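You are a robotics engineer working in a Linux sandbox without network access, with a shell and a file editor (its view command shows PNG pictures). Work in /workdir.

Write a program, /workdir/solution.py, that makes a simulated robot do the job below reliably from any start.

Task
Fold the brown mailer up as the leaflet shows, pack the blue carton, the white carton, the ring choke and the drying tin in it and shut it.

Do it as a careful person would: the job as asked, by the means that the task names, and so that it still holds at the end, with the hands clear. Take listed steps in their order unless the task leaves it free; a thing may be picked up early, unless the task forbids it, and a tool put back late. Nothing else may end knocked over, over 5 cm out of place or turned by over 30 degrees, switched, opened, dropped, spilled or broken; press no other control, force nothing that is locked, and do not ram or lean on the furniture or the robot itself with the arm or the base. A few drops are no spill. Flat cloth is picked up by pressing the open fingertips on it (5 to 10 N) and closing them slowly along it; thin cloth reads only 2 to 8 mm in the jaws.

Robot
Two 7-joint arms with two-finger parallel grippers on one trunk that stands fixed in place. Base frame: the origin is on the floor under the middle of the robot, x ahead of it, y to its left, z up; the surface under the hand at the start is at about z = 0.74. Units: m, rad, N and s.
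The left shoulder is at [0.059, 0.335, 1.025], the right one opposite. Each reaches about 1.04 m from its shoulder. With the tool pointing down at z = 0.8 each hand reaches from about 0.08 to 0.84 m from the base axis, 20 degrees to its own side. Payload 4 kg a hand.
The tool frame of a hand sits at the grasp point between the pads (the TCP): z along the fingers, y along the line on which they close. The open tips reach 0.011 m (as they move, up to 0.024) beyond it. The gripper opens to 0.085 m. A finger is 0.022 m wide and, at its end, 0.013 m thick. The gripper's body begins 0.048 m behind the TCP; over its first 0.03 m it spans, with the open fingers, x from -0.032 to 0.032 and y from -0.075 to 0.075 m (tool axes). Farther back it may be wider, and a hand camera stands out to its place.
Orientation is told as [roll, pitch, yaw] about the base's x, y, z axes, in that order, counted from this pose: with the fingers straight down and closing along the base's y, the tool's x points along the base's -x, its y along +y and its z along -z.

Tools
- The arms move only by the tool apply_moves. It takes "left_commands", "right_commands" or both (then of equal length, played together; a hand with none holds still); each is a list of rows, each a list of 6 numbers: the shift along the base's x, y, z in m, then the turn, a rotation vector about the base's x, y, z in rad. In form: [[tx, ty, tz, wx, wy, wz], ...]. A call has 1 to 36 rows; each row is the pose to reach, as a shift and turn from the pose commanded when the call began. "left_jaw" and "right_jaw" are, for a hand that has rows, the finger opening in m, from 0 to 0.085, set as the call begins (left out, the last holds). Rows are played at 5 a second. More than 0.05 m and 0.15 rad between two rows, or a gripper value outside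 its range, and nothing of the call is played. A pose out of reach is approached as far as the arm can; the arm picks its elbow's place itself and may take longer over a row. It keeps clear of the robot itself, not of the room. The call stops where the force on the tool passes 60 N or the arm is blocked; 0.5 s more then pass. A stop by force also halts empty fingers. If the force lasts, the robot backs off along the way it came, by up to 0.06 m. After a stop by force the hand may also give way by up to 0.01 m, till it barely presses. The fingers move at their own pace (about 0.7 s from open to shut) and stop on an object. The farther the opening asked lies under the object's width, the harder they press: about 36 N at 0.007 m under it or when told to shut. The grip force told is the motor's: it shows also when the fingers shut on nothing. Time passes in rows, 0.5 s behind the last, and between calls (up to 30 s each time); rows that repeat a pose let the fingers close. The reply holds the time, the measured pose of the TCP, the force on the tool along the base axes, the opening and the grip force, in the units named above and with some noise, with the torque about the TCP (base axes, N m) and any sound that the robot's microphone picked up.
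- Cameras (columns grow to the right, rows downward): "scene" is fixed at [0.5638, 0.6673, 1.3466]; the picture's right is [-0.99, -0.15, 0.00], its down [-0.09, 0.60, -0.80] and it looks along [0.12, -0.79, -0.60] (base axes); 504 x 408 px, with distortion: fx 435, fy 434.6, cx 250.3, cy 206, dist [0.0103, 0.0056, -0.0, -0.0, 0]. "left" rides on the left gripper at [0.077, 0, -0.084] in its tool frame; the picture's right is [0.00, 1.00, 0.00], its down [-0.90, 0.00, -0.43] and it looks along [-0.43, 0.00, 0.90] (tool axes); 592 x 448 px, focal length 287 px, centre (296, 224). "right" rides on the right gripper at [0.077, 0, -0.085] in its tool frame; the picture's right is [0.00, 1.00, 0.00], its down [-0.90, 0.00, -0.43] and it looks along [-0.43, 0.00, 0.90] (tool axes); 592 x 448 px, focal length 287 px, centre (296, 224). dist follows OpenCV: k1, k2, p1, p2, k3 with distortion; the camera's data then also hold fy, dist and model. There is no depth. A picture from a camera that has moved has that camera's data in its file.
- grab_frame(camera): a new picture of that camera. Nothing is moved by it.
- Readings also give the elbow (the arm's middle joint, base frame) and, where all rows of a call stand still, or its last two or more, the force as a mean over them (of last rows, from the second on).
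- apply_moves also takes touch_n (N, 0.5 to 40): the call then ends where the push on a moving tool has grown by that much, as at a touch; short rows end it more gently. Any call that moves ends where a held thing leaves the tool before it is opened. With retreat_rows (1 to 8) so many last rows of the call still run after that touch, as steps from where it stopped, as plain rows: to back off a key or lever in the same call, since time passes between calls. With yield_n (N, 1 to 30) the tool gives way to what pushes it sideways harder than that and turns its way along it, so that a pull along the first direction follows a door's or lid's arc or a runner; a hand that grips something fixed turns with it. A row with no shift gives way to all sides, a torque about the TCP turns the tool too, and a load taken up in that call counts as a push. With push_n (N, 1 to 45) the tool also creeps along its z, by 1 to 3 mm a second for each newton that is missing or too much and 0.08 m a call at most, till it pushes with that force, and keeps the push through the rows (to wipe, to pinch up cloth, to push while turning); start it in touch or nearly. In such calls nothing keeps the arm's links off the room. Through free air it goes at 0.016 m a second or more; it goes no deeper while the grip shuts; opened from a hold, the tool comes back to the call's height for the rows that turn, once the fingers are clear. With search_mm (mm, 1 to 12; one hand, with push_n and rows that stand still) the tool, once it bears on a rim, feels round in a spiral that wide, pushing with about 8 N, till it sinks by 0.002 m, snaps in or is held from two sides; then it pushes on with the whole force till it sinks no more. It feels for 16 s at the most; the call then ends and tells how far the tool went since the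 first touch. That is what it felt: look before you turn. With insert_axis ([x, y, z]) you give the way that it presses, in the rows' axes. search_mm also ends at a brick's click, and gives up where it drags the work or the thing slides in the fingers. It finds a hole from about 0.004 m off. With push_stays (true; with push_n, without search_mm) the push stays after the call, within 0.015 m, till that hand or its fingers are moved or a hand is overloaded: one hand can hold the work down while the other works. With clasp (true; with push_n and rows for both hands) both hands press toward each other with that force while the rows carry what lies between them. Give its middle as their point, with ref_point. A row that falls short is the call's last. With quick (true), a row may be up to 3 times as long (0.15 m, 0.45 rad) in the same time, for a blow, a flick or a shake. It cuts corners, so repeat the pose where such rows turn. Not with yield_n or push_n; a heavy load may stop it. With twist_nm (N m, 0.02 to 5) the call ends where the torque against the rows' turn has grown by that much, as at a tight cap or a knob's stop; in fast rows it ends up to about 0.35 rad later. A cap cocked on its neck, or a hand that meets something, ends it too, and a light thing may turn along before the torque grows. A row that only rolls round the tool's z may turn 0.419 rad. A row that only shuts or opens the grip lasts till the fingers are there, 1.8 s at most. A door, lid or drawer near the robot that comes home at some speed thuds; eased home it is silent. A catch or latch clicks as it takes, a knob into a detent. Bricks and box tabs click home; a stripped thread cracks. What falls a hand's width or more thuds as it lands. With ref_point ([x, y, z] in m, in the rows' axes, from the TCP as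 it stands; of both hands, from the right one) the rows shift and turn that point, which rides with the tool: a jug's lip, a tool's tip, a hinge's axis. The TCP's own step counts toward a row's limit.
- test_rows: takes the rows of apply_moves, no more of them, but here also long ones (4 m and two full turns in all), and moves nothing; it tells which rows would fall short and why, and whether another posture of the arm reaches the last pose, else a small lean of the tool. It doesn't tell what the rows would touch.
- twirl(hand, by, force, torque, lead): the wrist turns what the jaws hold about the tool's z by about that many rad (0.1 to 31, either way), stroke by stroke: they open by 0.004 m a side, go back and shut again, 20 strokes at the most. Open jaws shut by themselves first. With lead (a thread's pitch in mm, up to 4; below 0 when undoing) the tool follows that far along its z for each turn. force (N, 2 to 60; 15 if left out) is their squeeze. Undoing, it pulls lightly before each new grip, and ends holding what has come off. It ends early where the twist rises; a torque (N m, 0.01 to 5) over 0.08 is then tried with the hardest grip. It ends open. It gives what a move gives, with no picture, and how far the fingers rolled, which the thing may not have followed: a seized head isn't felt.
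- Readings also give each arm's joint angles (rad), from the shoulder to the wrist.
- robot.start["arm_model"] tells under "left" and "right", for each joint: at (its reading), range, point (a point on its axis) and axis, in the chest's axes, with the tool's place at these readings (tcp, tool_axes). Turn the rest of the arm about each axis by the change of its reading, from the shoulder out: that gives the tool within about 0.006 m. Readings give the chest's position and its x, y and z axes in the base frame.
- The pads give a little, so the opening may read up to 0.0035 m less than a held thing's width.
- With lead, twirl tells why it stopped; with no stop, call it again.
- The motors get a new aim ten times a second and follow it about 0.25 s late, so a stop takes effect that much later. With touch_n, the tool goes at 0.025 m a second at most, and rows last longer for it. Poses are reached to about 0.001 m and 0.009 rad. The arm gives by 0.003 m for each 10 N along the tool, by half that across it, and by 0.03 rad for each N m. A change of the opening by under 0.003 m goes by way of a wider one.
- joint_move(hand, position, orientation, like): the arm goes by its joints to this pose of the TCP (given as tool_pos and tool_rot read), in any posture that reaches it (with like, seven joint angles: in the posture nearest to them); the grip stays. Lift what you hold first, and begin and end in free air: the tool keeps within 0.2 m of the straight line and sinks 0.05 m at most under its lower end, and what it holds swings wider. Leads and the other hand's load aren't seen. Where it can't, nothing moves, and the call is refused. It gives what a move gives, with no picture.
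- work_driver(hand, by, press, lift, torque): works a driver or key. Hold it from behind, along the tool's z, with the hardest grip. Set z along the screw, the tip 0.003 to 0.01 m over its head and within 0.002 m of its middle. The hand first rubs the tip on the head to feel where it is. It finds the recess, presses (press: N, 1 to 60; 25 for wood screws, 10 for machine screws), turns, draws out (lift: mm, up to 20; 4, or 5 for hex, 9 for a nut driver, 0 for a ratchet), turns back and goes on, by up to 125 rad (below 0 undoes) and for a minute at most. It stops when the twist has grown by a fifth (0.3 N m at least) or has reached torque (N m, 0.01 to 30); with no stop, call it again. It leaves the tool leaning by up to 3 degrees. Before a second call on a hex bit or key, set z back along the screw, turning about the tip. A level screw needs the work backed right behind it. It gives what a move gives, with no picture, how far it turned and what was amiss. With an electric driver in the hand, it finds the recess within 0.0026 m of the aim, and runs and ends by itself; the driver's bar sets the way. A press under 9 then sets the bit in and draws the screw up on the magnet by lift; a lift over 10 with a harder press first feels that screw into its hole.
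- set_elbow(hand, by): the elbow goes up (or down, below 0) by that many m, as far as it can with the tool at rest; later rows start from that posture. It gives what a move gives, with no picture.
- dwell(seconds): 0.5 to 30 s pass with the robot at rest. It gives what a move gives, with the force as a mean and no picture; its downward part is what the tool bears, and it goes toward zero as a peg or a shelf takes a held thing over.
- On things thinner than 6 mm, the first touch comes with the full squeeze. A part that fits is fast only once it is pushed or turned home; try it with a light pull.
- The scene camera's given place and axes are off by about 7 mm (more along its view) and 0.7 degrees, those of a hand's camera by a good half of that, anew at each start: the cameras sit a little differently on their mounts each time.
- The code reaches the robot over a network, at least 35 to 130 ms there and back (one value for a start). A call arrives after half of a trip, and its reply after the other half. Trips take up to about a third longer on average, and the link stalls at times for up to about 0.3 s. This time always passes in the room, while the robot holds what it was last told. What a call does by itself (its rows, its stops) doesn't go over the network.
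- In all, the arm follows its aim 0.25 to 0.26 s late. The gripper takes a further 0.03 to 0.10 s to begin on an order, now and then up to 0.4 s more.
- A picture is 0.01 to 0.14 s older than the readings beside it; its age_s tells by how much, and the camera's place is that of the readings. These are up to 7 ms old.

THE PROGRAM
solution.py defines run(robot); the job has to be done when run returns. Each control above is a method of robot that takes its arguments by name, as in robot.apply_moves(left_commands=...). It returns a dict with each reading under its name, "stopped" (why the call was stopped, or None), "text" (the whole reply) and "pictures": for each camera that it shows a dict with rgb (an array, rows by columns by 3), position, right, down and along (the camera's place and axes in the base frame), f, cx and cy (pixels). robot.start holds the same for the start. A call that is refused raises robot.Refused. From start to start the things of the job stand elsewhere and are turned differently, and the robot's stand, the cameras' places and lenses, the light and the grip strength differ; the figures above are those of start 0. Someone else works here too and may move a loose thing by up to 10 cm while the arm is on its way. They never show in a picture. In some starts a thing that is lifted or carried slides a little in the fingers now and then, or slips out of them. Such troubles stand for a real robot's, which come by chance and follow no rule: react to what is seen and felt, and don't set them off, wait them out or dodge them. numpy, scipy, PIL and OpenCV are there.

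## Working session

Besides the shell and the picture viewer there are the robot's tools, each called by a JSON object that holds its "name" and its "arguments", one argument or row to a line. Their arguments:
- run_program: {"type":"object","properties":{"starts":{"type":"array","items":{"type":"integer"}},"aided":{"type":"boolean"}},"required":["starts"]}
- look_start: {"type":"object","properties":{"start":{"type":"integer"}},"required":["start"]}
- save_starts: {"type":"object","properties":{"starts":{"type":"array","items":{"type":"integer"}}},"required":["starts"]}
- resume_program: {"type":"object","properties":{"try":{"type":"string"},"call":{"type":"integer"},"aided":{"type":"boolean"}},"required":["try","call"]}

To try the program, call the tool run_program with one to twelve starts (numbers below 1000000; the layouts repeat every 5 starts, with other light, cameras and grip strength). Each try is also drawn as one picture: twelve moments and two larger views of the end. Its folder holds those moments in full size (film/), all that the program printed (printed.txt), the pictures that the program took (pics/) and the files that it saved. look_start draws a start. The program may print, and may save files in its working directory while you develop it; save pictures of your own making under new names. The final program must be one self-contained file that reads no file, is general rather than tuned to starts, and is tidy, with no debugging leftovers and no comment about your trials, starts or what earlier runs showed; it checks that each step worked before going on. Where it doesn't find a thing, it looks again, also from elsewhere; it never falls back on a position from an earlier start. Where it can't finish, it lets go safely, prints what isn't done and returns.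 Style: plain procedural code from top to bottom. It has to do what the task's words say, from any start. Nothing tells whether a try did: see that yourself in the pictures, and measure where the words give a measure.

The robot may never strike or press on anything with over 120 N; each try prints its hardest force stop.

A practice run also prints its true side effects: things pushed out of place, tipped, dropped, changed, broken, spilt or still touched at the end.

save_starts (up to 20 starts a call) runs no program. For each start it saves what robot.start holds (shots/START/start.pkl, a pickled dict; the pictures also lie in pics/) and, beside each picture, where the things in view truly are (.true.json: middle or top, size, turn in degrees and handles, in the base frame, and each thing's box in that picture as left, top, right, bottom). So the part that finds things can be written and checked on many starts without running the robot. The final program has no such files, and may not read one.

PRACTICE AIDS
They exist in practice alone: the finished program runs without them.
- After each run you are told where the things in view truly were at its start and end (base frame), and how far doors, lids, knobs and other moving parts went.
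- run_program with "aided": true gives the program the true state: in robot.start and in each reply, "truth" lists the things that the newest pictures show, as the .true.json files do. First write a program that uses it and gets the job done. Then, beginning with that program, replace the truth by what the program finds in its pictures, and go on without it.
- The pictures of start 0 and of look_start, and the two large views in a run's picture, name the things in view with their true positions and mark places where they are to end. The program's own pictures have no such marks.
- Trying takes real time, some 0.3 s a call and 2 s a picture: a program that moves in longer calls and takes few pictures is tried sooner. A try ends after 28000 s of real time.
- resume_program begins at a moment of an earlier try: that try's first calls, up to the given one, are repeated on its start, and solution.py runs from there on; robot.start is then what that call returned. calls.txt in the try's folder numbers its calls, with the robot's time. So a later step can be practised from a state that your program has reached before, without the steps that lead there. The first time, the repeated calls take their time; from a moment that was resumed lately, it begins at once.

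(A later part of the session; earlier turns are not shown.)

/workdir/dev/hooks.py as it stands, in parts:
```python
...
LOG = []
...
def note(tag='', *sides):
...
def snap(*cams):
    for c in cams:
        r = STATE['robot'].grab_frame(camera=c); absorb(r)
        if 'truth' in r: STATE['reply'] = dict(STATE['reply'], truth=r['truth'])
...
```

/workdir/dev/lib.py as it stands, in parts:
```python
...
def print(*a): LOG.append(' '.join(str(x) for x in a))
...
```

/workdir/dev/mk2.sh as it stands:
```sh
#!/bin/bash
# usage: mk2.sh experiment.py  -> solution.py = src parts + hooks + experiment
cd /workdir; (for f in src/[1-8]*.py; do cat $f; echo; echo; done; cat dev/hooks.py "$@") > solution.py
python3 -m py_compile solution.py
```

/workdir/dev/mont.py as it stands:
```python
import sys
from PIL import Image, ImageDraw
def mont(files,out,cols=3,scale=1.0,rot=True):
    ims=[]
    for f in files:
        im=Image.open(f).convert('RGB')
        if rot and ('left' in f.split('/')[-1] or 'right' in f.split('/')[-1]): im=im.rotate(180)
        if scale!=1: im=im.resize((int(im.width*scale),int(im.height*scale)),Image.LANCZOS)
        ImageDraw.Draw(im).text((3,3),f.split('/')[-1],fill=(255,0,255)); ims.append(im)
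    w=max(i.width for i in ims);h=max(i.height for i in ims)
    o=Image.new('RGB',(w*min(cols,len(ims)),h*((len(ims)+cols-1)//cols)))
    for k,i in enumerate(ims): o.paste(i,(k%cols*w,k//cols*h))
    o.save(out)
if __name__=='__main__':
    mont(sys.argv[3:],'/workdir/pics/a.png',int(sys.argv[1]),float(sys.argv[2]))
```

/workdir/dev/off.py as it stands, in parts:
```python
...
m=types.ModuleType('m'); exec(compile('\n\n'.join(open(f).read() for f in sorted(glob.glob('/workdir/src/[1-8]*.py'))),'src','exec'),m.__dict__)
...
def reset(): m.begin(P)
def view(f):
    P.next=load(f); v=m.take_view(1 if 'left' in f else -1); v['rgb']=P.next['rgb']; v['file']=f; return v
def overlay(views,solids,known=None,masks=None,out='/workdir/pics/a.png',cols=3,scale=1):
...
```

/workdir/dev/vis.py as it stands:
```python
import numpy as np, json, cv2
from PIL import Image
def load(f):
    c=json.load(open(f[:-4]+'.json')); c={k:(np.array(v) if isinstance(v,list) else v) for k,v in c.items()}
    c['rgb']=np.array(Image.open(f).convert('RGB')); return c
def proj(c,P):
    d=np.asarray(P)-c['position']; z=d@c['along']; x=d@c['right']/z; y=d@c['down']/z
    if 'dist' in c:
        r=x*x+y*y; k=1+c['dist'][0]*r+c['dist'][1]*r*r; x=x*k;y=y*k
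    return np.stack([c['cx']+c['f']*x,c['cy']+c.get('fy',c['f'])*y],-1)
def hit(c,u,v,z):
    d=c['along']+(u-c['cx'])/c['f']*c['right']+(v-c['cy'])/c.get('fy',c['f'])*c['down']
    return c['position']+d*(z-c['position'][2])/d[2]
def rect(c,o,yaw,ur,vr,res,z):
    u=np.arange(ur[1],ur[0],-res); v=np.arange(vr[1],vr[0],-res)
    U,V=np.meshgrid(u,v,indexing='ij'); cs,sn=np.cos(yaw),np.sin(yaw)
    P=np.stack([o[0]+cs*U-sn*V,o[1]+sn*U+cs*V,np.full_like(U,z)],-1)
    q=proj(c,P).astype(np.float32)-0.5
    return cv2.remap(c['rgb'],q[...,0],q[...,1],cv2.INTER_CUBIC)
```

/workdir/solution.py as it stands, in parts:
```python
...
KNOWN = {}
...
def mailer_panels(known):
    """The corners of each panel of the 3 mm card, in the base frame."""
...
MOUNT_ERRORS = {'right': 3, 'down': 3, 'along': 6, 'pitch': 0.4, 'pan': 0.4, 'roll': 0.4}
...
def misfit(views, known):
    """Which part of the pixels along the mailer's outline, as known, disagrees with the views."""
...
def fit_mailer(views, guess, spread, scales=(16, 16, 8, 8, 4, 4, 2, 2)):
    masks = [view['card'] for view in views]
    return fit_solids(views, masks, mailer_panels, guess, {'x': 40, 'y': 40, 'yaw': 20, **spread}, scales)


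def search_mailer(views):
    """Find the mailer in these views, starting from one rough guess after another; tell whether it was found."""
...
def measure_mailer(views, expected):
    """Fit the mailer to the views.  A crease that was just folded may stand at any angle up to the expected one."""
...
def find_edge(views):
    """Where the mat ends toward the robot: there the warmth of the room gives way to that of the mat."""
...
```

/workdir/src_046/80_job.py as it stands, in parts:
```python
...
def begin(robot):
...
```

View /workdir/pics/a.png

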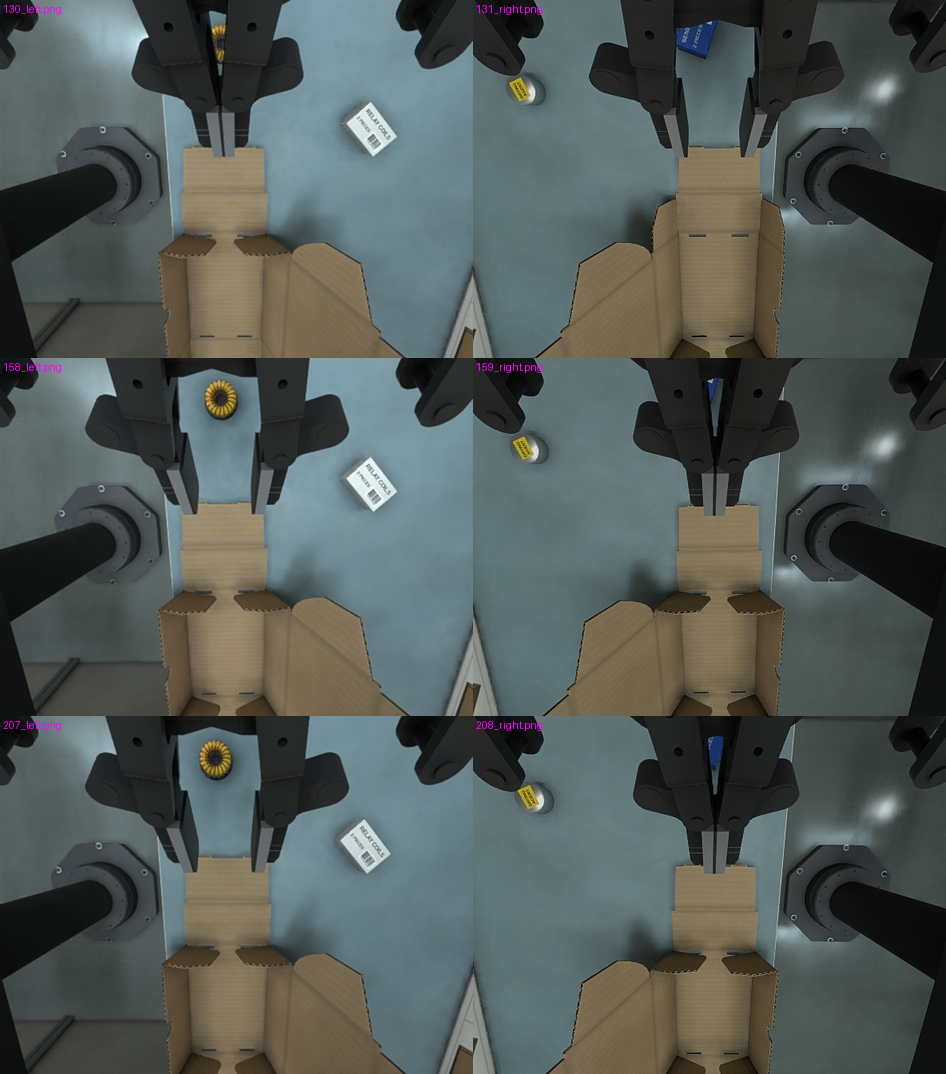

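```bash
cd /workdir; cat > /tmp/stop.py <<'E'
_steps0 = list_steps
def list_steps(): return _steps0()[:5]
E
dev/mk2.sh dev/x10.py /tmp/stop.py
```

```text
(no output)
```

{"name": "run_program", "arguments": {
  "starts": [4053,7056],
  "aided": true
}}

```text
start 4053: the program ran to its end; ended at 341 s after 136 calls; force stops 0; side effects: none; picture: runs/048_start4053/film.png
truly, at the start (base frame, m): brown mailer middle [0.608, 0.032, 0.741], turned -82.0 degrees; blue carton middle [0.524, -0.219, 0.751], turned -78.0 degrees; brown mailer inside top [0.612, 0.033, 0.743], turned -82.0 degrees; white carton middle [0.835, 0.248, 0.751], turned -58.0 degrees; ring choke middle [0.612, 0.37, 0.75], turned -106.0 degrees; drying tin middle [0.772, -0.231, 0.75], turned -69.0 degrees; brown mailer left front ear middle [0.505, 0.14, 0.741], turned to -0.0 degrees (shut 90.0, open 0.0); brown mailer left inner wall middle [0.582, 0.222, 0.741], turned to 0.0 degrees (shut 90.0, open 0.0); brown mailer left wall top middle [0.586, 0.191, 0.741], turned to 0.0 degrees (shut 90.0, open 0.0); brown mailer left outer wall middle [0.59, 0.159, 0.741], turned to -0.0 degrees (shut 90.0, open 0.0); brown mailer right front ear middle [0.538, -0.099, 0.741], turned to -0.0 degrees (shut 90.0, open 0.0); brown mailer right inner wall middle [0.634, -0.158, 0.741], turned to 0.0 degrees (shut 90.0, open 0.0); brown mailer right wall top middle [0.629, -0.126, 0.741], turned to 0.0 degrees (shut 90.0, open 0.0); brown mailer left back ear middle [0.677, 0.164, 0.741], turned to 0.0 degrees (shut 90.0, open 0.0); brown mailer front wall middle [0.521, 0.02, 0.741], turned to 0.0 degrees (shut 90.0, open 0.0); brown mailer right outer wall middle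 [0.625, -0.094, 0.741], turned to -0.0 degrees (shut 90.0, open 0.0)
truly, at the end (base frame, m): brown mailer middle [0.551, 0.005, 0.741], turned -90.0 degrees; blue carton middle [0.541, -0.34, 0.751], turned -167.0 degrees; brown mailer inside top [0.555, 0.005, 0.743], turned -90.0 degrees; white carton middle [0.835, 0.248, 0.751], turned -58.0 degrees; ring choke middle [0.612, 0.37, 0.75], turned -106.0 degrees; drying tin middle [0.772, -0.231, 0.75], turned -69.0 degrees; brown mailer right inner wall middle [0.551, -0.157, 0.81], turned to 1.4 degrees (shut 90.0, open 0.0); brown mailer right wall top middle [0.551, -0.137, 0.785], turned to 5.4 degrees (shut 90.0, open 0.0); brown mailer right lid wing middle [0.66, -0.103, 0.847], turned to 0.0 degrees (shut 90.0, open 0.0); brown mailer left lid wing middle [0.659, 0.114, 0.847], turned to 0.8 degrees (shut 90.0, open 0.0); brown mailer left inner wall middle [0.551, 0.197, 0.743], turned to 0.1 degrees (shut 90.0, open 0.0); brown mailer left wall top middle [0.551, 0.165, 0.742], turned to 0.3 degrees (shut 90.0, open 0.0); brown mailer right outer wall middle [0.551, -0.114, 0.762], turned to 44.6 degrees (shut 90.0, open 0.0); brown mailer left back ear middle [0.598, 0.101, 0.778], turned to 88.0 degrees (shut 90.0, open 0.0); brown mailer right back ear middle [0.598, -0.09, 0.778], turned to 89.5 degrees (shut 90.0, open 0.0); brown mailer left front ear middle [0.509, 0.1, 0.776], turned to 90.3 degrees (shut 90.0, open 0.0)
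truly, parts that move: brown mailer left front ear turns from 90 (shut) to 0 (open) degrees: -0 at the start, -0 to 157.7 on the way, 90.3 at the end; brown mailer left inner wall turns from 90 (shut) to 0 (open) degrees: 0 at the start, 0 to 0.1 on the way, 0.1 at the end; brown mailer left wall top turns from 90 (shut) to 0 (open) degrees: 0 at the start, -0.1 to 0.3 on the way, 0.3 at the end; brown mailer left outer wall turns from 90 (shut) to 0 (open) degrees: -0 at the start, -0 to 8.8 on the way, 0.6 at the end; brown mailer right front ear turns from 90 (shut) to 0 (open) degrees: -0 at the start, -0 to 157.8 on the way, 90.7 at the end; brown mailer right inner wall turns from 90 (shut) to 0 (open) degrees: 0 at the start, 0 to 12.9 on the way, 1.4 at the end; brown mailer right wall top turns from 90 (shut) to 0 (open) degrees: 0 at the start, -0.1 to 18.2 on the way, 5.4 at the end; brown mailer left back ear turns from 90 (shut) to 0 (open) degrees: 0 at the start, -3.4 to 154 on the way, 88 at the end
The mailer is folded, packed and shut.

start 7056: the program ran to its end; ended at 350 s after 146 calls; force stops 0; side effects: none; picture: runs/048_start7056/film.png
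truly, at the start (base frame, m): brown mailer middle [0.608, -0.044, 0.741], turned -81.0 degrees; blue carton middle [0.581, -0.362, 0.751], turned -110.0 degrees; brown mailer inside top [0.612, -0.043, 0.743], turned -81.0 degrees; white carton middle [0.77, 0.188, 0.751], turned -76.0 degrees; ring choke middle [0.559, 0.285, 0.75], turned -83.0 degrees; drying tin middle [0.793, -0.295, 0.75], turned -68.0 degrees; brown mailer left inner wall middle [0.576, 0.145, 0.741], turned to 0.0 degrees (shut 90.0, open 0.0); brown mailer left wall top middle [0.582, 0.114, 0.741], turned to 0.0 degrees (shut 90.0, open 0.0); brown mailer left front ear middle [0.502, 0.061, 0.741], turned to -0.0 degrees (shut 90.0, open 0.0); brown mailer left outer wall middle [0.587, 0.082, 0.741], turned to -0.0 degrees (shut 90.0, open 0.0); brown mailer left back ear middle [0.673, 0.09, 0.741], turned to 0.0 degrees (shut 90.0, open 0.0); brown mailer right inner wall middle [0.639, -0.233, 0.741], turned to 0.0 degrees (shut 90.0, open 0.0); brown mailer right front ear middle [0.542, -0.178, 0.741], turned to -0.0 degrees (shut 90.0, open 0.0); brown mailer right wall top middle [0.634, -0.202, 0.741], turned to 0.0 degrees (shut 90.0, open 0.0); brown mailer front wall middle [0.521, -0.058, 0.741], turned to 0.0 degrees (shut 90.0, open 0.0); brown mailer right outer wall middle [0.629, -0.17, 0.741], turned to -0.0 degrees (shut 90.0, open 0.0)
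truly, at the end (base frame, m): brown mailer middle [0.564, -0.003, 0.741], turned -90.0 degrees; blue carton middle [0.581, -0.362, 0.751], turned -110.0 degrees; brown mailer inside top [0.568, -0.003, 0.743], turned -90.0 degrees; white carton middle [0.741, 0.241, 0.751], turned -47.0 degrees; ring choke middle [0.558, 0.34, 0.75], turned -84.0 degrees; drying tin middle [0.793, -0.295, 0.75], turned -68.0 degrees; brown mailer right inner wall middle [0.565, -0.166, 0.809], turned to 1.4 degrees (shut 90.0, open 0.0); brown mailer right wall top middle [0.565, -0.145, 0.785], turned to 2.9 degrees (shut 90.0, open 0.0); brown mailer left lid wing middle [0.67, 0.106, 0.848], turned to 0.7 degrees (shut 90.0, open 0.0); brown mailer right lid wing middle [0.671, -0.111, 0.848], turned to 0.0 degrees (shut 90.0, open 0.0); brown mailer left inner wall middle [0.564, 0.189, 0.743], turned to 0.1 degrees (shut 90.0, open 0.0); brown mailer left wall top middle [0.564, 0.157, 0.742], turned to 0.5 degrees (shut 90.0, open 0.0); brown mailer right outer wall middle [0.565, -0.122, 0.762], turned to 45.0 degrees (shut 90.0, open 0.0); brown mailer left back ear middle [0.61, 0.093, 0.777], turned to 87.0 degrees (shut 90.0, open 0.0); brown mailer right back ear middle [0.611, -0.099, 0.777], turned to 86.2 degrees (shut 90.0, open 0.0); brown mailer left front ear middle [0.521, 0.092, 0.776], turned to 89.6 degrees (shut 90.0, open 0.0)
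truly, parts that move: brown mailer left inner wall turns from 90 (shut) to 0 (open) degrees: 0 at the start, 0 to 0.2 on the way, 0.1 at the end; brown mailer left wall top turns from 90 (shut) to 0 (open) degrees: 0 at the start, -0.2 to 0.5 on the way, 0.5 at the end; brown mailer left front ear turns from 90 (shut) to 0 (open) degrees: -0 at the start, -0 to 157 on the way, 89.6 at the end; brown mailer left outer wall turns from 90 (shut) to 0 (open) degrees: -0 at the start, -0 to 8.7 on the way, 0.7 at the end; brown mailer left back ear turns from 90 (shut) to 0 (open) degrees: 0 at the start, -3.8 to 152 on the way, 87 at the end; brown mailer right inner wall turns from 90 (shut) to 0 (open) degrees: 0 at the start, 0 to 13 on the way, 1.4 at the end; brown mailer right front ear turns from 90 (shut) to 0 (open) degrees: -0 at the start, -0 to 165.6 on the way, 94.5 at the end; brown mailer right wall top turns from 90 (shut) to 0 (open) degrees: 0 at the start, 0 to 15.4 on the way, 2.9 at the end
The mailer is folded, packed and shut.
```

```bash
cd /workdir; cp clean_047.py solution.py; cat dev/log.sh; for s in 4053 7056; do echo == $s; dev/log.sh runs/048_start$s 'tipped|held|lid|STEP|LOOK|SURVEY|rocked|flat|creased|pinched|pressed|!' 210; done
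```

```text
#!/bin/bash
# log.sh runs/DIR [grep pattern] [width]
f=$(find $1 -name log.txt | head -1); [ -z "$f" ] && f=$1/printed.txt
sed 's/ *$//' $f | grep -v '^ *\.$' | sed 's/; the commanded pose is now the measured one//; s/apply_moves stopped in //; s/np.float64//g' | grep -E "${2:-.}" | cut -c1-${3:-210}
== 4053
SURVEY {'x': 606.8, 'y': 32.9, 'yaw': 8.1, 'table': 739.7, 'edge': 480.0}
STEP [15] fold_back_wall () 0
   !22 row 11 (right hand): the force on the tool changed by as much as was asked; the commanded pose now lies on the row's li
LOOK [31] 70s q=0.06 (557,4,1.1) [-1.4  1.1  0.1]
LOOK [38] 84s q=0.06 (553,1,0.3) [-0.5  1.4  0.3]
[41] 99s tipped | r [-111, 0, -4] F[-1.1, -1.2, 0.9] w49.9 e0.08 | FW=-3.8 M[548, 1, 768] y0 t21
[45] 108s held | l [171, 80, 90] F[0.2, -0.1, -1.5] w20.2 e0.46 | r [-8, 0, 12] F[0.7, 0.3, 10.4] w50.2 e0.05 | BW=30.0 L=8.8 M[551, 1, 742] y1 t0
[46] 115s lid | l [-41, 80, 82] F[5.4, -1.7, 7.1] w21.5 e0.64 | r [-9, 1, 12] F[0.1, -0.7, 9.4] w50.2 e0.05 | BW=135.9 LBE=-2.8 M[549, 2, 741] y1 t0
LOOK [55] 144s q=0.06 (548,3,1.3) [-1.4  0.8  0.3] BW=78 L=2
STEP [55] fold_front_wall () 0
LOOK [72] 201s q=0.06 (552,4,0.3) [-0.7  1.7  0.3] FW=72 BW=75
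STEP [72] fold_ears [1] 0
[75] 209s pinched | r [-66, -21, 25] F[-0.5, -0.1, -0.5] w2.7 e-0.29 | BW=74.4 FW=71.8 M[552, 2, 742] y0 t0
[76] 210s pressed | r [-67, -20, 24] F[-1.5, 0.4, 6.8] w2.7 e-0.29 | BW=74.3 FW=71.6 M[552, 3, 741] y0 t0
LOOK [93] 250s q=0.06 (551,4,0.3) [-0.4  1.1  0.3] FW=72 BW=64 LFE=95 LBE=88(88)
STEP [93] fold_ears [-1] 0
[96] 259s pinched | l [-67, 20, 24] F[0.4, -0.4, 0.7] w2.8 e0.29 | BW=62.7 FW=71.4 LBE=88.2 LFE=90.4 M[551, 3, 741] y0 t0
[97] 261s pressed | l [-67, 20, 24] F[-0.7, 0.3, 6.3] w2.8 e0.29 | BW=62.7 FW=71.3 LBE=88.2 LFE=90.4 M[550, 3, 741] y0 t0
   !109 apply_moves [0.3558, -0.5214, 1.2554]
   !112 set_elbow  right hand out of reach, approached as far as the arm can: row 1
   !112 set_elbow [0.3707, -0.457, 1.2806]
LOOK [117] 305s q=0.05 (549,5,0.3) [-0.9  1.2  0.3] FW=71 BW=63 RFE=88 RBE=91(90)
STEP [117] crease_side [-1] 0
[120] 313s pinched | l [-67, 21, 25] F[0.7, 0.2, 1.4] w3.0 e0.30 | BW=62.4 FW=71.0 LBE=88.1 LFE=90.4 RBE=89.5 RFE=90.7 M[549, 4, 741] y1 t0
[121] 314s pressed | l [-67, 20, 25] F[-0.9, 1.9, 5.9] w3.0 e0.30 | BW=62.4 FW=70.9 LBE=88.1 LFE=90.4 RBE=89.5 RFE=90.7 M[549, 4, 741] y0 t0
   !123 apply_moves [0.3714, -0.5336, 1.2223]
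[124] 320s rocked | l [-60, 26, 38] F[1.6, 0.1, -0.3] w2.9 e0.39 | BW=62.9 FW=88.0 LBE=88.0 LFE=90.3 LOW=8.7 RFE=90.7 M[549, 7, 757] y0 t9
   !125 set_elbow  right hand out of reach, approached as far as the arm can: row 1
   !125 set_elbow [0.3903, -0.4797, 1.2378]
[127] 324s flat | r [0, -206, 13] F[0.5, -0.4, 0.6] w0.2 e-0.46 | l [-60, 20, 26] F[-1.1, 1.6, 7.5] w2.9 e0.30 | BW=63.2 FW=87.8 LBE=88.0 LFE=90.3 RBE=89.5 RFE=90.7 RIW=5.3 ROW=11.0 RWT=6.1 M[549, 4, 742] y1 t0
[128] 330s creased | r [-1, -80, 98] F[-0.1, -1.6, 0.5] w0.2 e-0.39 | l [-59, 20, 26] F[-0.3, 0.9, 7.5] w2.9 e0.30 | FW=87.5 LBE=88.0 LFE=90.3 RBE=92.6 RFE=90.7 RIW=12.9 ROW=90.5 RWT=18.2 M[550, 4, 741] y1 t0
LOOK [136] 341s q=0.05 (551,6,0.1) [-0.4  1.3  0.1] FW=72 BW=65 ROW=44(45) RWT=3(5) RIW=6(1)
== 7056
SURVEY {'x': 608.0, 'y': -44.3, 'yaw': 9.5, 'table': 740.8, 'edge': 480.0}
STEP [15] fold_back_wall () 0
   !22 row 11 (left hand): the force on the tool changed by as much as was asked; the commanded pose now lies on the row's lin
   !31 row 10 (left hand): the force on the tool changed by as much as was asked; the commanded pose now lies on the row's lin
LOOK [41] 86s q=0.06 (557,-15,0.8) [ 0.3 -0.5 -0.2]
LOOK [48] 100s q=0.06 (554,-6,0.0) [-0.1 -0.4  0. ]
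[51] 113s tipped | r [-111, 0, -3] F[-0.8, 0.3, 1.9] w50.2 e0.08 | FW=-3.5 M[549, -6, 766] y0 t19
[55] 122s held | l [173, 80, 92] F[0.9, 0.3, -1.6] w20.5 e0.46 | r [-7, 0, 12] F[1.6, -1.7, 8.9] w50.4 e0.05 | BW=29.2 L=9.0 M[552, -6, 743] y0 t1
[56] 128s lid | l [-42, 80, 82] F[4.1, -2.6, 7.7] w21.8 e0.64 | r [-9, 1, 11] F[-2.1, -0.9, 8.3] w50.4 e0.06 | BW=135.8 LBE=-2.6 M[550, -5, 741] y1 t0
LOOK [65] 157s q=0.06 (549,-5,1.2) [-0.8 -0.   0.2] BW=78 L=2
STEP [65] fold_front_wall () 0
LOOK [82] 213s q=0.06 (557,-4,0.4) [-0.  -0.7  0.4] FW=71 BW=75
STEP [82] fold_ears [1] 0
[85] 221s pinched | r [-66, -20, 24] F[0.2, -0.5, 0.0] w2.7 e-0.30 | BW=74.6 FW=70.6 M[558, -4, 742] y0 t0
[86] 223s pressed | r [-67, -20, 23] F[-0.2, -0.8, 5.4] w3.4 e-0.30 | BW=74.5 FW=70.2 M[558, -3, 741] y0 t0
LOOK [103] 261s q=0.06 (558,-4,0.1) [-0.1 -0.3  0.1] FW=70 BW=63 LFE=88 LBE=88(87)
STEP [103] fold_ears [-1] 0
[106] 270s pinched | l [-66, 19, 26] F[0.2, 0.0, 0.2] w2.8 e0.27 | BW=63.4 FW=69.6 LBE=87.2 LFE=89.8 M[560, -4, 742] y0 t0
[107] 271s pressed | l [-66, 19, 25] F[-1.3, 0.1, 5.3] w2.8 e0.27 | BW=63.5 FW=69.6 LBE=87.2 LFE=89.8 M[560, -4, 741] y0 t0
   !108 apply_moves [0.3603, -0.5274, 1.2461]
   !109 set_elbow  right hand out of reach, approached as far as the arm can: row 1
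   !109 set_elbow [0.3715, -0.4862, 1.2621]
LOOK [127] 314s q=0.07 (560,-4,0.1) [-0.1 -0.8  0.1] FW=69 BW=65 RFE=88 RBE=88(86)
STEP [127] crease_side [-1] 0
[130] 322s pinched | l [-66, 19, 24] F[-0.3, -0.3, -0.1] w2.9 e0.29 | BW=65.0 FW=68.7 LBE=87.1 LFE=89.8 RBE=86.2 RFE=94.6 M[561, -3, 742] y0 t0
[131] 324s pressed | l [-67, 19, 24] F[0.0, -1.0, 3.1] w3.1 e0.29 | BW=65.0 FW=68.5 LBE=87.1 LFE=89.8 RBE=86.2 RFE=94.6 M[561, -3, 742] y0 t0
   !133 apply_moves [0.3606, -0.5597, 1.206]
[134] 329s rocked | l [-59, 25, 37] F[-0.3, -1.0, -0.1] w2.7 e0.38 | BW=65.7 FW=87.7 LBE=87.1 LFE=89.7 LOW=8.7 RFE=94.5 M[561, 0, 757] y0 t9
   !135 set_elbow  right hand out of reach, approached as far as the arm can: row 1
   !135 set_elbow [0.3941, -0.4719, 1.2348]
[137] 333s flat | r [-2, -206, 12] F[1.2, -1.3, 0.4] w0.1 e-0.45 | l [-58, 19, 25] F[-1.4, 2.0, 8.1] w2.7 e0.30 | BW=65.8 FW=87.6 LBE=87.0 LFE=89.7 RBE=86.1 RFE=94.5 RIW=5.0 ROW=10.6 RWT=5.7 M[562, -3, 741] y1 
[138] 338s creased | r [-1, -80, 98] F[0.2, -1.7, 0.5] w0.1 e-0.37 | l [-58, 19, 25] F[-1.6, 1.7, 7.8] w3.0 e0.30 | FW=87.4 LBE=87.0 LFE=89.7 RBE=92.3 RFE=94.5 RIW=13.0 ROW=90.6 RWT=15.4 M[562, -3, 741] y1 t0
LOOK [146] 350s q=0.06 (565,-3,0.3) [ 0.6 -0.4  0.3] FW=71 BW=66 ROW=44(45) RWT=3(3) RIW=3(1)
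```

```bash
cd /workdir; ls runs/047_start7056/film; sed -n 30,47p runs/047_start4053/calls.txt; sed -n 120,175p runs/047_start7056/calls.txt | tr '\n' ';'; python3 dev/mont.py 2 1 runs/047_start4053/film/03_98s.png runs/047_start7056/film/0[67]*
```

```text
00_0s.png
01_39s.png
02_64s.png
03_104s.png
04_165s.png
05_242s.png
06_302s.png
07_424s.png
08_585s.png
09_769s.png
10_856s.png
11_979s.png
30 65.3 s grab_frame
31 65.5 s grab_frame
32 69.9 s apply_moves
33 71.3 s apply_moves
34 73.0 s apply_moves
35 73.8 s apply_moves
36 77.7 s apply_moves
37 77.8 s grab_frame
38 77.9 s grab_frame
39 83.5 s apply_moves
40 87.3 s apply_moves
41 91.1 s apply_moves
42 92.8 s apply_moves
43 94.5 s apply_moves
44 97.7 s apply_moves
45 100.6 s apply_moves
46 107.1 s apply_moves
47 122.7 s dwell
120 295.2 s apply_moves;121 297.2 s apply_moves;122 298.2 s apply_moves;123 301.8 s apply_moves;124 303.8 s joint_move;125 304.9 s dwell;126 304.9 s grab_frame;127 305.0 s grab_frame;128 311.3 s apply_moves;129 312.6 s apply_moves;130 314.2 s apply_moves;131 315.6 s apply_moves;132 317.4 s apply_moves;133 319.0 s apply_moves;134 320.8 s apply_moves;135 322.4 s set_elbow;136 323.6 s apply_moves;137 325.4 s apply_moves;138 330.4 s apply_moves;139 332.9 s apply_moves;140 334.7 s apply_moves;141 335.7 s apply_moves;142 337.9 s apply_moves;143 339.7 s joint_move;144 340.8 s dwell;145 340.9 s grab_frame;146 341.0 s grab_frame;147 345.2 s apply_moves;148 345.3 s grab_frame;149 345.4 s grab_frame;150 352.8 s apply_moves;151 352.9 s grab_frame;152 352.9 s grab_frame;153 357.0 s apply_moves;154 359.6 s apply_moves;155 361.0 s apply_moves;156 362.6 s apply_moves;157 364.1 s apply_moves;158 365.9 s apply_moves;159 367.4 s apply_moves;160 369.2 s apply_moves;161 370.8 s set_elbow;162 372.0 s apply_moves;163 373.8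 s apply_moves;164 378.8 s apply_moves;165 381.3 s apply_moves;166 383.1 s apply_moves;167 384.9 s apply_moves;168 387.8 s apply_moves;169 389.6 s joint_move;170 390.7 s dwell;171 390.8 s grab_frame;172 390.9 s grab_frame;173 395.3 s apply_moves;174 395.3 s grab_frame;175 395.4 s grab_frame;
```

View /workdir/pics/a.png

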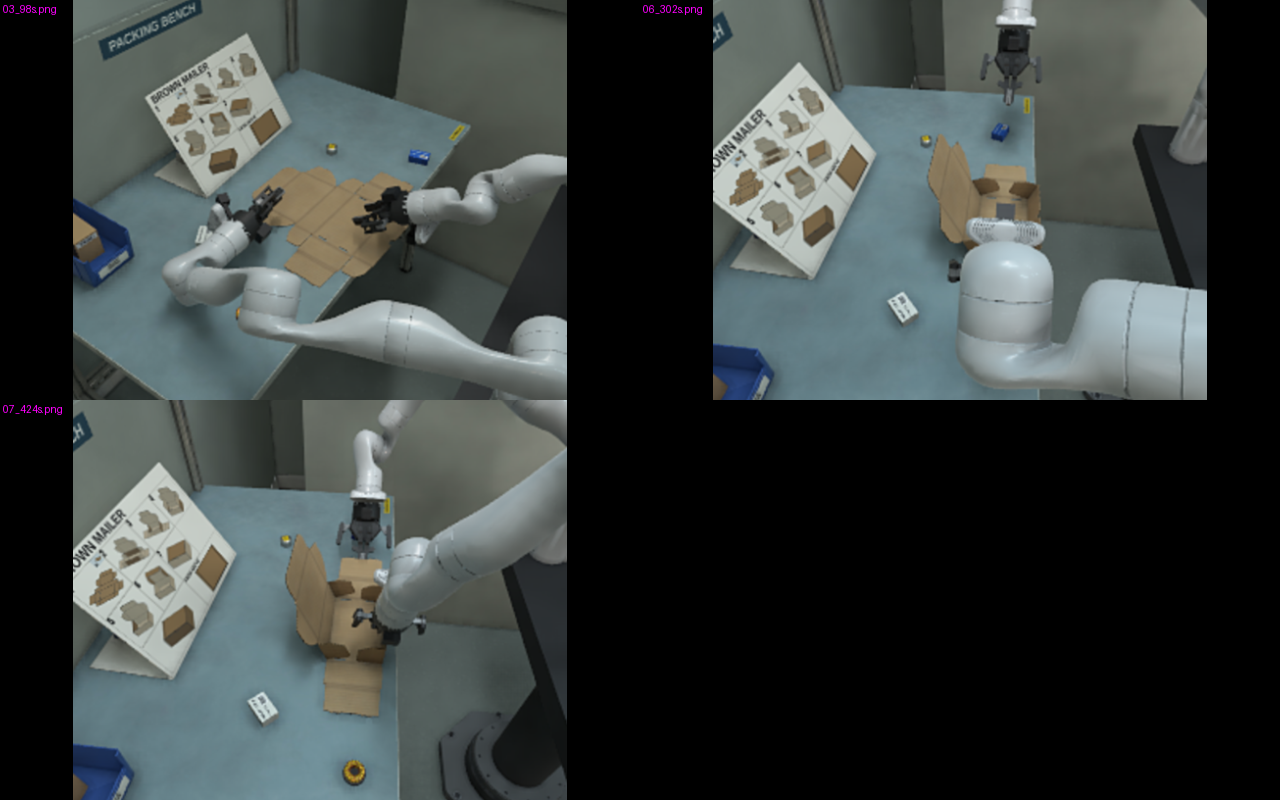

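```bash
cd /workdir; cat > /tmp/snap.py <<'E'
def main(robot):
    begin(robot)
    snap('scene'); note('scene', 1, -1); snap('left'); note('left', 1, -1); snap('right'); note('right', 1, -1)
    for l in LOG: builtins.print(l[:330])
E
dev/mk2.sh dev/x10.py /tmp/snap.py
```

```text
(no output)
```

{"name": "resume_program", "arguments": {
  "try": "047_start4053",
  "call": 41,
  "aided": true
}}

```text
start 4053: the program ran to its end; ended at 94 s after 3 calls; force stops 0; side effects: sp box front is still touched; picture: runs/049_start4053/film.png
truly, at the start (base frame, m): brown mailer middle [0.608, 0.032, 0.741], turned -82.0 degrees; blue carton middle [0.524, -0.219, 0.751], turned -78.0 degrees; brown mailer inside top [0.612, 0.033, 0.743], turned -82.0 degrees; white carton middle [0.835, 0.248, 0.751], turned -58.0 degrees; ring choke middle [0.612, 0.37, 0.75], turned -106.0 degrees; drying tin middle [0.772, -0.231, 0.75], turned -69.0 degrees; brown mailer left front ear middle [0.505, 0.14, 0.741], turned to -0.0 degrees (shut 90.0, open 0.0); brown mailer left inner wall middle [0.582, 0.222, 0.741], turned to 0.0 degrees (shut 90.0, open 0.0); brown mailer left wall top middle [0.586, 0.191, 0.741], turned to 0.0 degrees (shut 90.0, open 0.0); brown mailer left outer wall middle [0.59, 0.159, 0.741], turned to -0.0 degrees (shut 90.0, open 0.0); brown mailer right front ear middle [0.538, -0.099, 0.741], turned to -0.0 degrees (shut 90.0, open 0.0); brown mailer right inner wall middle [0.634, -0.158, 0.741], turned to 0.0 degrees (shut 90.0, open 0.0); brown mailer right wall top middle [0.629, -0.126, 0.741], turned to 0.0 degrees (shut 90.0, open 0.0); brown mailer left back ear middle [0.677, 0.164, 0.741], turned to 0.0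 degrees (shut 90.0, open 0.0); brown mailer front wall middle [0.521, 0.02, 0.741], turned to 0.0 degrees (shut 90.0, open 0.0); brown mailer right outer wall middle [0.625, -0.094, 0.741], turned to -0.0 degrees (shut 90.0, open 0.0)
truly, at the end (base frame, m): brown mailer middle [0.548, 0.001, 0.769], turned -90.0 degrees; blue carton middle [0.54, -0.34, 0.751], turned -167.0 degrees; brown mailer inside top [0.551, 0.001, 0.771], turned -90.0 degrees; white carton middle [0.835, 0.248, 0.751], turned -58.0 degrees; drying tin middle [0.772, -0.231, 0.75], turned -69.0 degrees; brown mailer front wall middle [0.467, 0.001, 0.736], turned to -3.8 degrees (shut 90.0, open 0.0); brown mailer left lid wing middle [0.713, 0.11, 0.83], turned to 0.0 degrees (shut 90.0, open 0.0); brown mailer left back ear middle [0.629, 0.122, 0.799], turned to 0.0 degrees (shut 90.0, open 0.0); brown mailer right front ear middle [0.468, -0.12, 0.736], turned to 0.0 degrees (shut 90.0, open 0.0); brown mailer left front ear middle [0.468, 0.122, 0.736], turned to 0.0 degrees (shut 90.0, open 0.0); brown mailer right outer wall middle [0.548, -0.126, 0.769], turned to -0.0 degrees (shut 90.0, open 0.0); brown mailer left outer wall middle [0.548, 0.129, 0.769], turned to -0.0 degrees (shut 90.0, open 0.0); brown mailer left inner wall middle [0.548, 0.193, 0.768], turned to 0.1 degrees (shut 90.0, open 0.0); brown mailer left wall top middle [0.548, 0.161, 0.769], turned to -0.0 degrees (shut 90.0, open 0.0); brown mailer lid middle [0.712, 0.001, 0.829], turned to 0.0 degrees (shut 90.0, open 0.0); brown mailer right wall top middle [0.548, -0.158, 0.769], turned to -0.1 degrees (shut 90.0, open 0.0)
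truly, parts that move: brown mailer left front ear turns from 90 (shut) to 0 (open) degrees: -0 at the start, -0 to -0 on the way, 0 at the end; brown mailer left inner wall turns from 90 (shut) to 0 (open) degrees: 0 at the start, 0 to 0.1 on the way, 0.1 at the end; brown mailer left wall top turns from 90 (shut) to 0 (open) degrees: 0 at the start, -0.1 to 0 on the way, -0 at the end; brown mailer left outer wall turns from 90 (shut) to 0 (open) degrees: -0 at the start, -0 to -0 on the way, -0 at the end; brown mailer right front ear turns from 90 (shut) to 0 (open) degrees: -0 at the start, -0 to -0 on the way, 0 at the end; brown mailer right inner wall turns from 90 (shut) to 0 (open) degrees: 0 at the start, 0 to 0.1 on the way, 0.1 at the end; brown mailer right wall top turns from 90 (shut) to 0 (open) degrees: 0 at the start, -0.1 to 0 on the way, -0.1 at the end; brown mailer left back ear turns from 90 (shut) to 0 (open) degrees: 0 at the start, 0 to 0 on the way, 0 at the end
[1] 94s scene | l [723, 181, 832] F[-0.3, -0.4, -0.1] w50.0 e0.52 | r [442, 1, 736] F[-1.3, 0.7, 0.9] w50.0 e0.06 | FW=-3.8 M[548, 1, 768] y0 t21
[2] 94s left | l [723, 181, 832] F[-0.3, -0.4, -0.1] w50.0 e0.52 | r [442, 1, 736] F[-1.3, 0.7, 0.9] w50.0 e0.06 | FW=-3.8 M[548, 1, 768] y0 t21
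[3] 94s right | l [723, 181, 832] F[-0.3, -0.4, -0.1] w50.0 e0.52 | r [442, 1, 736] F[-1.3, 0.7, 0.9] w50.0 e0.06 | FW=-3.8 M[548, 1, 769] y0 t21
```

{"name": "resume_program", "arguments": {
  "try": "047_start7056",
  "call": 136,
  "aided": true
}}

```text
start 7056: the program ran to its end; ended at 323 s after 3 calls; force stops 0; side effects: sp box front is still touched; picture: runs/050_start7056/film.png
truly, at the start (base frame, m): brown mailer middle [0.608, -0.044, 0.741], turned -81.0 degrees; blue carton middle [0.581, -0.362, 0.751], turned -110.0 degrees; brown mailer inside top [0.612, -0.043, 0.743], turned -81.0 degrees; white carton middle [0.77, 0.188, 0.751], turned -76.0 degrees; ring choke middle [0.559, 0.285, 0.75], turned -83.0 degrees; drying tin middle [0.793, -0.295, 0.75], turned -68.0 degrees; brown mailer left inner wall middle [0.576, 0.145, 0.741], turned to 0.0 degrees (shut 90.0, open 0.0); brown mailer left wall top middle [0.582, 0.114, 0.741], turned to 0.0 degrees (shut 90.0, open 0.0); brown mailer left front ear middle [0.502, 0.061, 0.741], turned to -0.0 degrees (shut 90.0, open 0.0); brown mailer left outer wall middle [0.587, 0.082, 0.741], turned to -0.0 degrees (shut 90.0, open 0.0); brown mailer left back ear middle [0.673, 0.09, 0.741], turned to 0.0 degrees (shut 90.0, open 0.0); brown mailer right inner wall middle [0.639, -0.233, 0.741], turned to 0.0 degrees (shut 90.0, open 0.0); brown mailer right front ear middle [0.542, -0.178, 0.741], turned to -0.0 degrees (shut 90.0, open 0.0); brown mailer right wall top middle [0.634, -0.202, 0.741], turned to 0.0 degrees (shut 90.0, open 0.0); brown mailer front wall middle [0.521, -0.058, 0.741], turned to 0.0 degrees (shut 90.0, open 0.0); brown mailer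 right outer wall middle [0.629, -0.17, 0.741], turned to -0.0 degrees (shut 90.0, open 0.0)
truly, at the end (base frame, m): brown mailer middle [0.561, 0.014, 0.756], turned -89.0 degrees; blue carton middle [0.581, -0.362, 0.751], turned -110.0 degrees; brown mailer inside top [0.565, 0.014, 0.757], turned -89.0 degrees; white carton middle [0.741, 0.24, 0.751], turned -47.0 degrees; ring choke middle [0.559, 0.34, 0.75], turned -84.0 degrees; drying tin middle [0.793, -0.295, 0.75], turned -68.0 degrees; brown mailer front wall middle [0.501, 0.017, 0.784], turned to 87.5 degrees (shut 90.0, open 0.0); brown mailer right inner wall middle [0.563, -0.176, 0.784], turned to 0.1 degrees (shut 90.0, open 0.0); brown mailer left front ear middle [0.526, 0.108, 0.771], turned to 96.4 degrees (shut 90.0, open 0.0); brown mailer right wall top middle [0.563, -0.145, 0.779], turned to -0.1 degrees (shut 90.0, open 0.0); brown mailer right outer wall middle [0.562, -0.113, 0.774], turned to 0.5 degrees (shut 90.0, open 0.0); brown mailer right front ear middle [0.528, -0.079, 0.798], turned to 85.2 degrees (shut 90.0, open 0.0); brown mailer left back ear middle [0.603, 0.111, 0.777], turned to 93.2 degrees (shut 90.0, open 0.0); brown mailer back wall middle [0.63, 0.018, 0.783], turned to 70.8 degrees (shut 90.0, open 0.0); brown mailer left outer wall middle [0.56, 0.14, 0.742], turned to 8.2 degrees (shut 90.0, open 0.0); brown mailer right back ear middle [0.628, -0.102, 0.799], turned to 4.9 degrees (shut 90.0, open 0.0)
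truly, parts that move: brown mailer left inner wall turns from 90 (shut) to 0 (open) degrees: 0 at the start, 0 to 0.1 on the way, 0.1 at the end; brown mailer left wall top turns from 90 (shut) to 0 (open) degrees: 0 at the start, 0 to 0.2 on the way, 0.2 at the end; brown mailer left front ear turns from 90 (shut) to 0 (open) degrees: -0 at the start, -0 to 168.1 on the way, 96.4 at the end; brown mailer left outer wall turns from 90 (shut) to 0 (open) degrees: -0 at the start, -0 to 8.2 on the way, 8.2 at the end; brown mailer left back ear turns from 90 (shut) to 0 (open) degrees: 0 at the start, -6.7 to 162.4 on the way, 93.2 at the end; brown mailer right inner wall turns from 90 (shut) to 0 (open) degrees: 0 at the start, -0.1 to 0.2 on the way, 0.1 at the end; brown mailer right front ear turns from 90 (shut) to 0 (open) degrees: -0 at the start, -0 to 148.5 on the way, 85.2 at the end; brown mailer right wall top turns from 90 (shut) to 0 (open) degrees: 0 at the start, -0.1 to 0.1 on the way, -0.1 at the end
[1] 322s scene | l [501, 23, 778] F[-0.2, 0.0, 0.2] w2.9 e0.38 | r [559, -208, 752] F[0.4, -0.9, -0.2] w0.0 e-0.48 | BW=70.8 FW=87.4 LBE=93.2 LFE=96.4 LOW=8.2 RBE=4.9 RFE=85.2 M[561, 14, 756] y1 t8
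[2] 322s left | l [501, 23, 778] F[-0.2, 0.0, 0.2] w2.9 e0.38 | r [559, -208, 752] F[0.4, -0.9, -0.2] w0.0 e-0.48 | BW=70.8 FW=87.4 LBE=93.2 LFE=96.4 LOW=8.2 RBE=4.9 RFE=85.2 M[561, 14, 756] y1 t8
[3] 322s right | l [501, 23, 778] F[-0.2, 0.0, 0.2] w2.9 e0.38 | r [559, -208, 752] F[0.4, -0.9, -0.2] w0.0 e-0.48 | BW=70.8 FW=87.5 LBE=93.2 LFE=96.4 LOW=8.2 RBE=4.9 RFE=85.2 M[561, 14, 756] y1 t8
```

```bash
cd /workdir; cp clean_047.py solution.py; cat > dev/un.py <<'E'
"""offline replay of the looks of an unaided run"""
from off import *
def survey(d):
    reset(); fs=sorted(f for f in glob.glob(d+'/pics/*.png') if '000_' not in f)
    V=[view(f) for f in fs[:6]]; m.search_mailer(V[:2])
    mounts={(side,name):size for side in m.HAND for name,size in m.MOUNT_ERRORS.items()}
    m.KNOWN.update(m.fit_mailer(V,m.KNOWN,{'table':20,**mounts},(8,8,4,4,2,2))); m.KNOWN['edge']=m.find_edge(V[:4])
    print({k:round(float(m.KNOWN[k]),1) for k in ('x','y','yaw','table','edge')}); return fs
def look(d,n,expected,show=True):
    fs=sorted(f for f in glob.glob(d+'/pics/*.png') if int(os.path.basename(f)[:3])>=n)[:2]
    V=[view(f) for f in fs]; k=m.measure_mailer(V,expected); m.KNOWN.update(k)
    print(n,f'{m.misfit(V,k):.2f}',{a:round(float(k[a]),1) for a in ['x','y','yaw']+m.CREASES if k[a]}); return V
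E
cat > /tmp/a.py <<'E'
import sys; sys.path.insert(0,'/workdir/dev')
from un import *
d='runs/047_start7056'; survey(d)
m.KNOWN.update(x=552,y=0,yaw=0)
look(d,52,{}); look(d,61,{}); look(d,84,{'back wall':77,'lid':1}); look(d,106,{'front wall':73})
look(d,130,{'left front ear':88,'left back ear':88}); look(d,158,{'right front ear':88,'right back ear':88})
e={'right outer wall':45,'right wall top':3,'right inner wall':1}
V=look(d,179,e); k1=dict(m.KNOWN); look(d,182,e); V2=look(d,207,e);k2=dict(m.KNOWN); look(d,210,e); look(d,235,e)
overlay(V+V2,tuple([m.mailer_panels(k1)]*2+[m.mailer_panels(k2)]*2),cols=2)
E
python3 -W ignore /tmp/a.py
```

```text
{'x': 608.0, 'y': -44.2, 'yaw': 9.6, 'table': 740.3, 'edge': 480.0}
52 0.06 {'x': 557.6, 'y': -14.1, 'yaw': 0.4}
61 0.06 {'x': 554.3, 'y': -5.4, 'yaw': 0.0}
84 0.06 {'x': 550.3, 'y': -4.0, 'yaw': 1.1, 'back wall': 78.6, 'lid': 1.9}
106 0.07 {'x': 557.6, 'y': -2.7, 'yaw': 0.1, 'front wall': 70.2, 'back wall': 74.9, 'lid': 0.5}
130 0.06 {'x': 558.3, 'y': -3.3, 'yaw': -0.1, 'front wall': 69.4, 'back wall': 64.2, 'lid': 0.1, 'left front ear': 87.9, 'left back ear': 84.3}
158 0.07 {'x': 559.1, 'y': -1.7, 'yaw': 0.3, 'front wall': 69.0, 'back wall': 65.2, 'lid': 0.3, 'left front ear': 88.1, 'left back ear': 84.2, 'right front ear': 89.9, 'right back ear': 88.0}
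179 0.07 {'x': 564.6, 'y': 2.2, 'yaw': 0.7, 'front wall': 70.4, 'back wall': 67.9, 'lid': -0.9, 'left front ear': 88.1, 'left back ear': 84.0, 'right front ear': 90.6, 'right back ear': 88.0, 'right outer wall': -3.9, 'right wall top': 5.4, 'right inner wall': 2.2}
182 0.07 {'x': 564.3, 'y': 2.4, 'yaw': 0.6, 'front wall': 70.7, 'back wall': 67.7, 'lid': -0.9, 'left front ear': 89.3, 'left back ear': 84.0, 'right front ear': 90.6, 'right back ear': 88.0, 'right outer wall': -6.2, 'right wall top': 10.4, 'right inner wall': 2.7}
207 0.06 {'x': 572.1, 'y': 5.9, 'yaw': 0.0, 'front wall': 70.5, 'back wall': 68.9, 'lid': -1.2, 'left front ear': 89.3, 'left back ear': 84.0, 'right front ear': 90.9, 'right back ear': 88.0, 'right outer wall': -3.3, 'right wall top': 1.5, 'right inner wall': 7.1}
210 0.07 {'x': 572.0, 'y': 6.0, 'yaw': 0.0, 'front wall': 70.4, 'back wall': 69.1, 'lid': -1.4, 'left front ear': 89.3, 'left back ear': 82.4, 'right front ear': 90.9, 'right back ear': 88.0, 'right outer wall': -5.9, 'right wall top': 10.5, 'right inner wall': 7.6}
235 0.06 {'x': 574.5, 'y': 8.1, 'yaw': -0.9, 'front wall': 70.5, 'back wall': 71.4, 'lid': -2.7, 'left front ear': 89.3, 'left back ear': 82.4, 'right front ear': 90.9, 'right back ear': 88.1, 'right outer wall': 43.6, 'right wall top': 1.7, 'right inner wall': 5.9}
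```

View /workdir/pics/a.png

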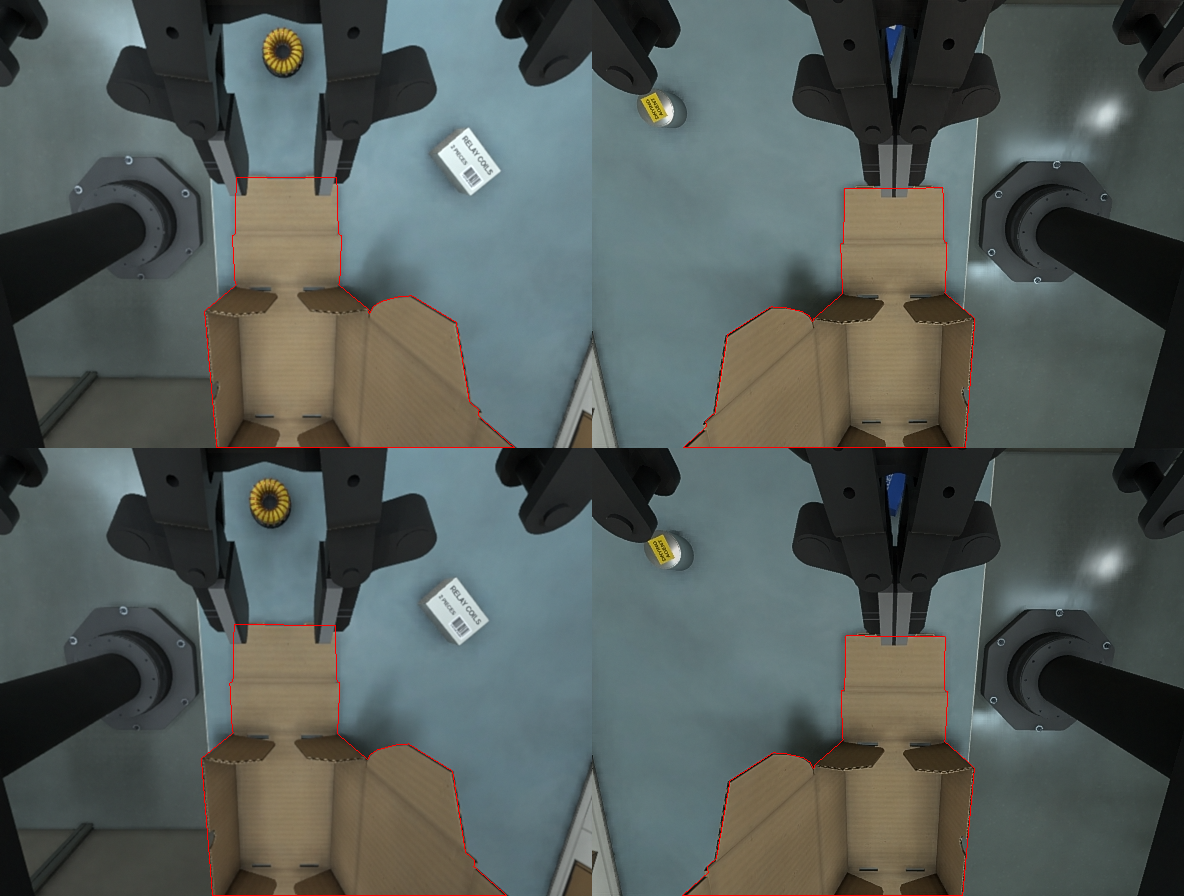

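```bash
cd /workdir; d=runs/047_start3052; cat $d/printed.txt; ls $d/pics/*.png | tail -52 | sed 's#.*/##' | tr '\n' ' '; python3 dev/mont.py 3 0.75 $(ls $d/pics/*.png | tail -9)
```

```text
Trying to pack the blue carton: the blue carton slipped out of the fingers.
Trying to pack the white carton: the fingers missed the white carton.
Trying to pack the drying tin: the drying tin slipped out of the fingers.
Trying to pack the drying tin: the drying tin is nowhere to be seen.
Trying to pack the drying tin: the drying tin is nowhere to be seen.
Trying to pack the drying tin: the drying tin is nowhere to be seen.
Trying to pack the drying tin: the drying tin is nowhere to be seen.
Not done: pack the drying tin, fold in the right wing, fold in the left wing, shut the lid.
290_right.png 292_left.png 301_left.png 302_right.png 304_left.png 305_right.png 309_left.png 318_left.png 339_left.png 342_left.png 343_right.png 345_left.png 354_left.png 358_left.png 359_right.png 361_right.png 372_left.png 373_right.png 375_left.png 376_right.png 379_left.png 380_right.png 382_left.png 383_right.png 385_left.png 390_left.png 391_right.png 393_left.png 394_right.png 396_left.png 397_right.png 401_left.png 402_right.png 405_left.png 409_left.png 410_right.png 412_left.png 413_right.png 415_left.png 416_right.png 418_left.png 419_right.png 421_left.png 426_left.png 427_right.png 432_left.png 433_right.png 435_left.png 436_right.png 442_left.png 443_right.png 445_left.png 
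```

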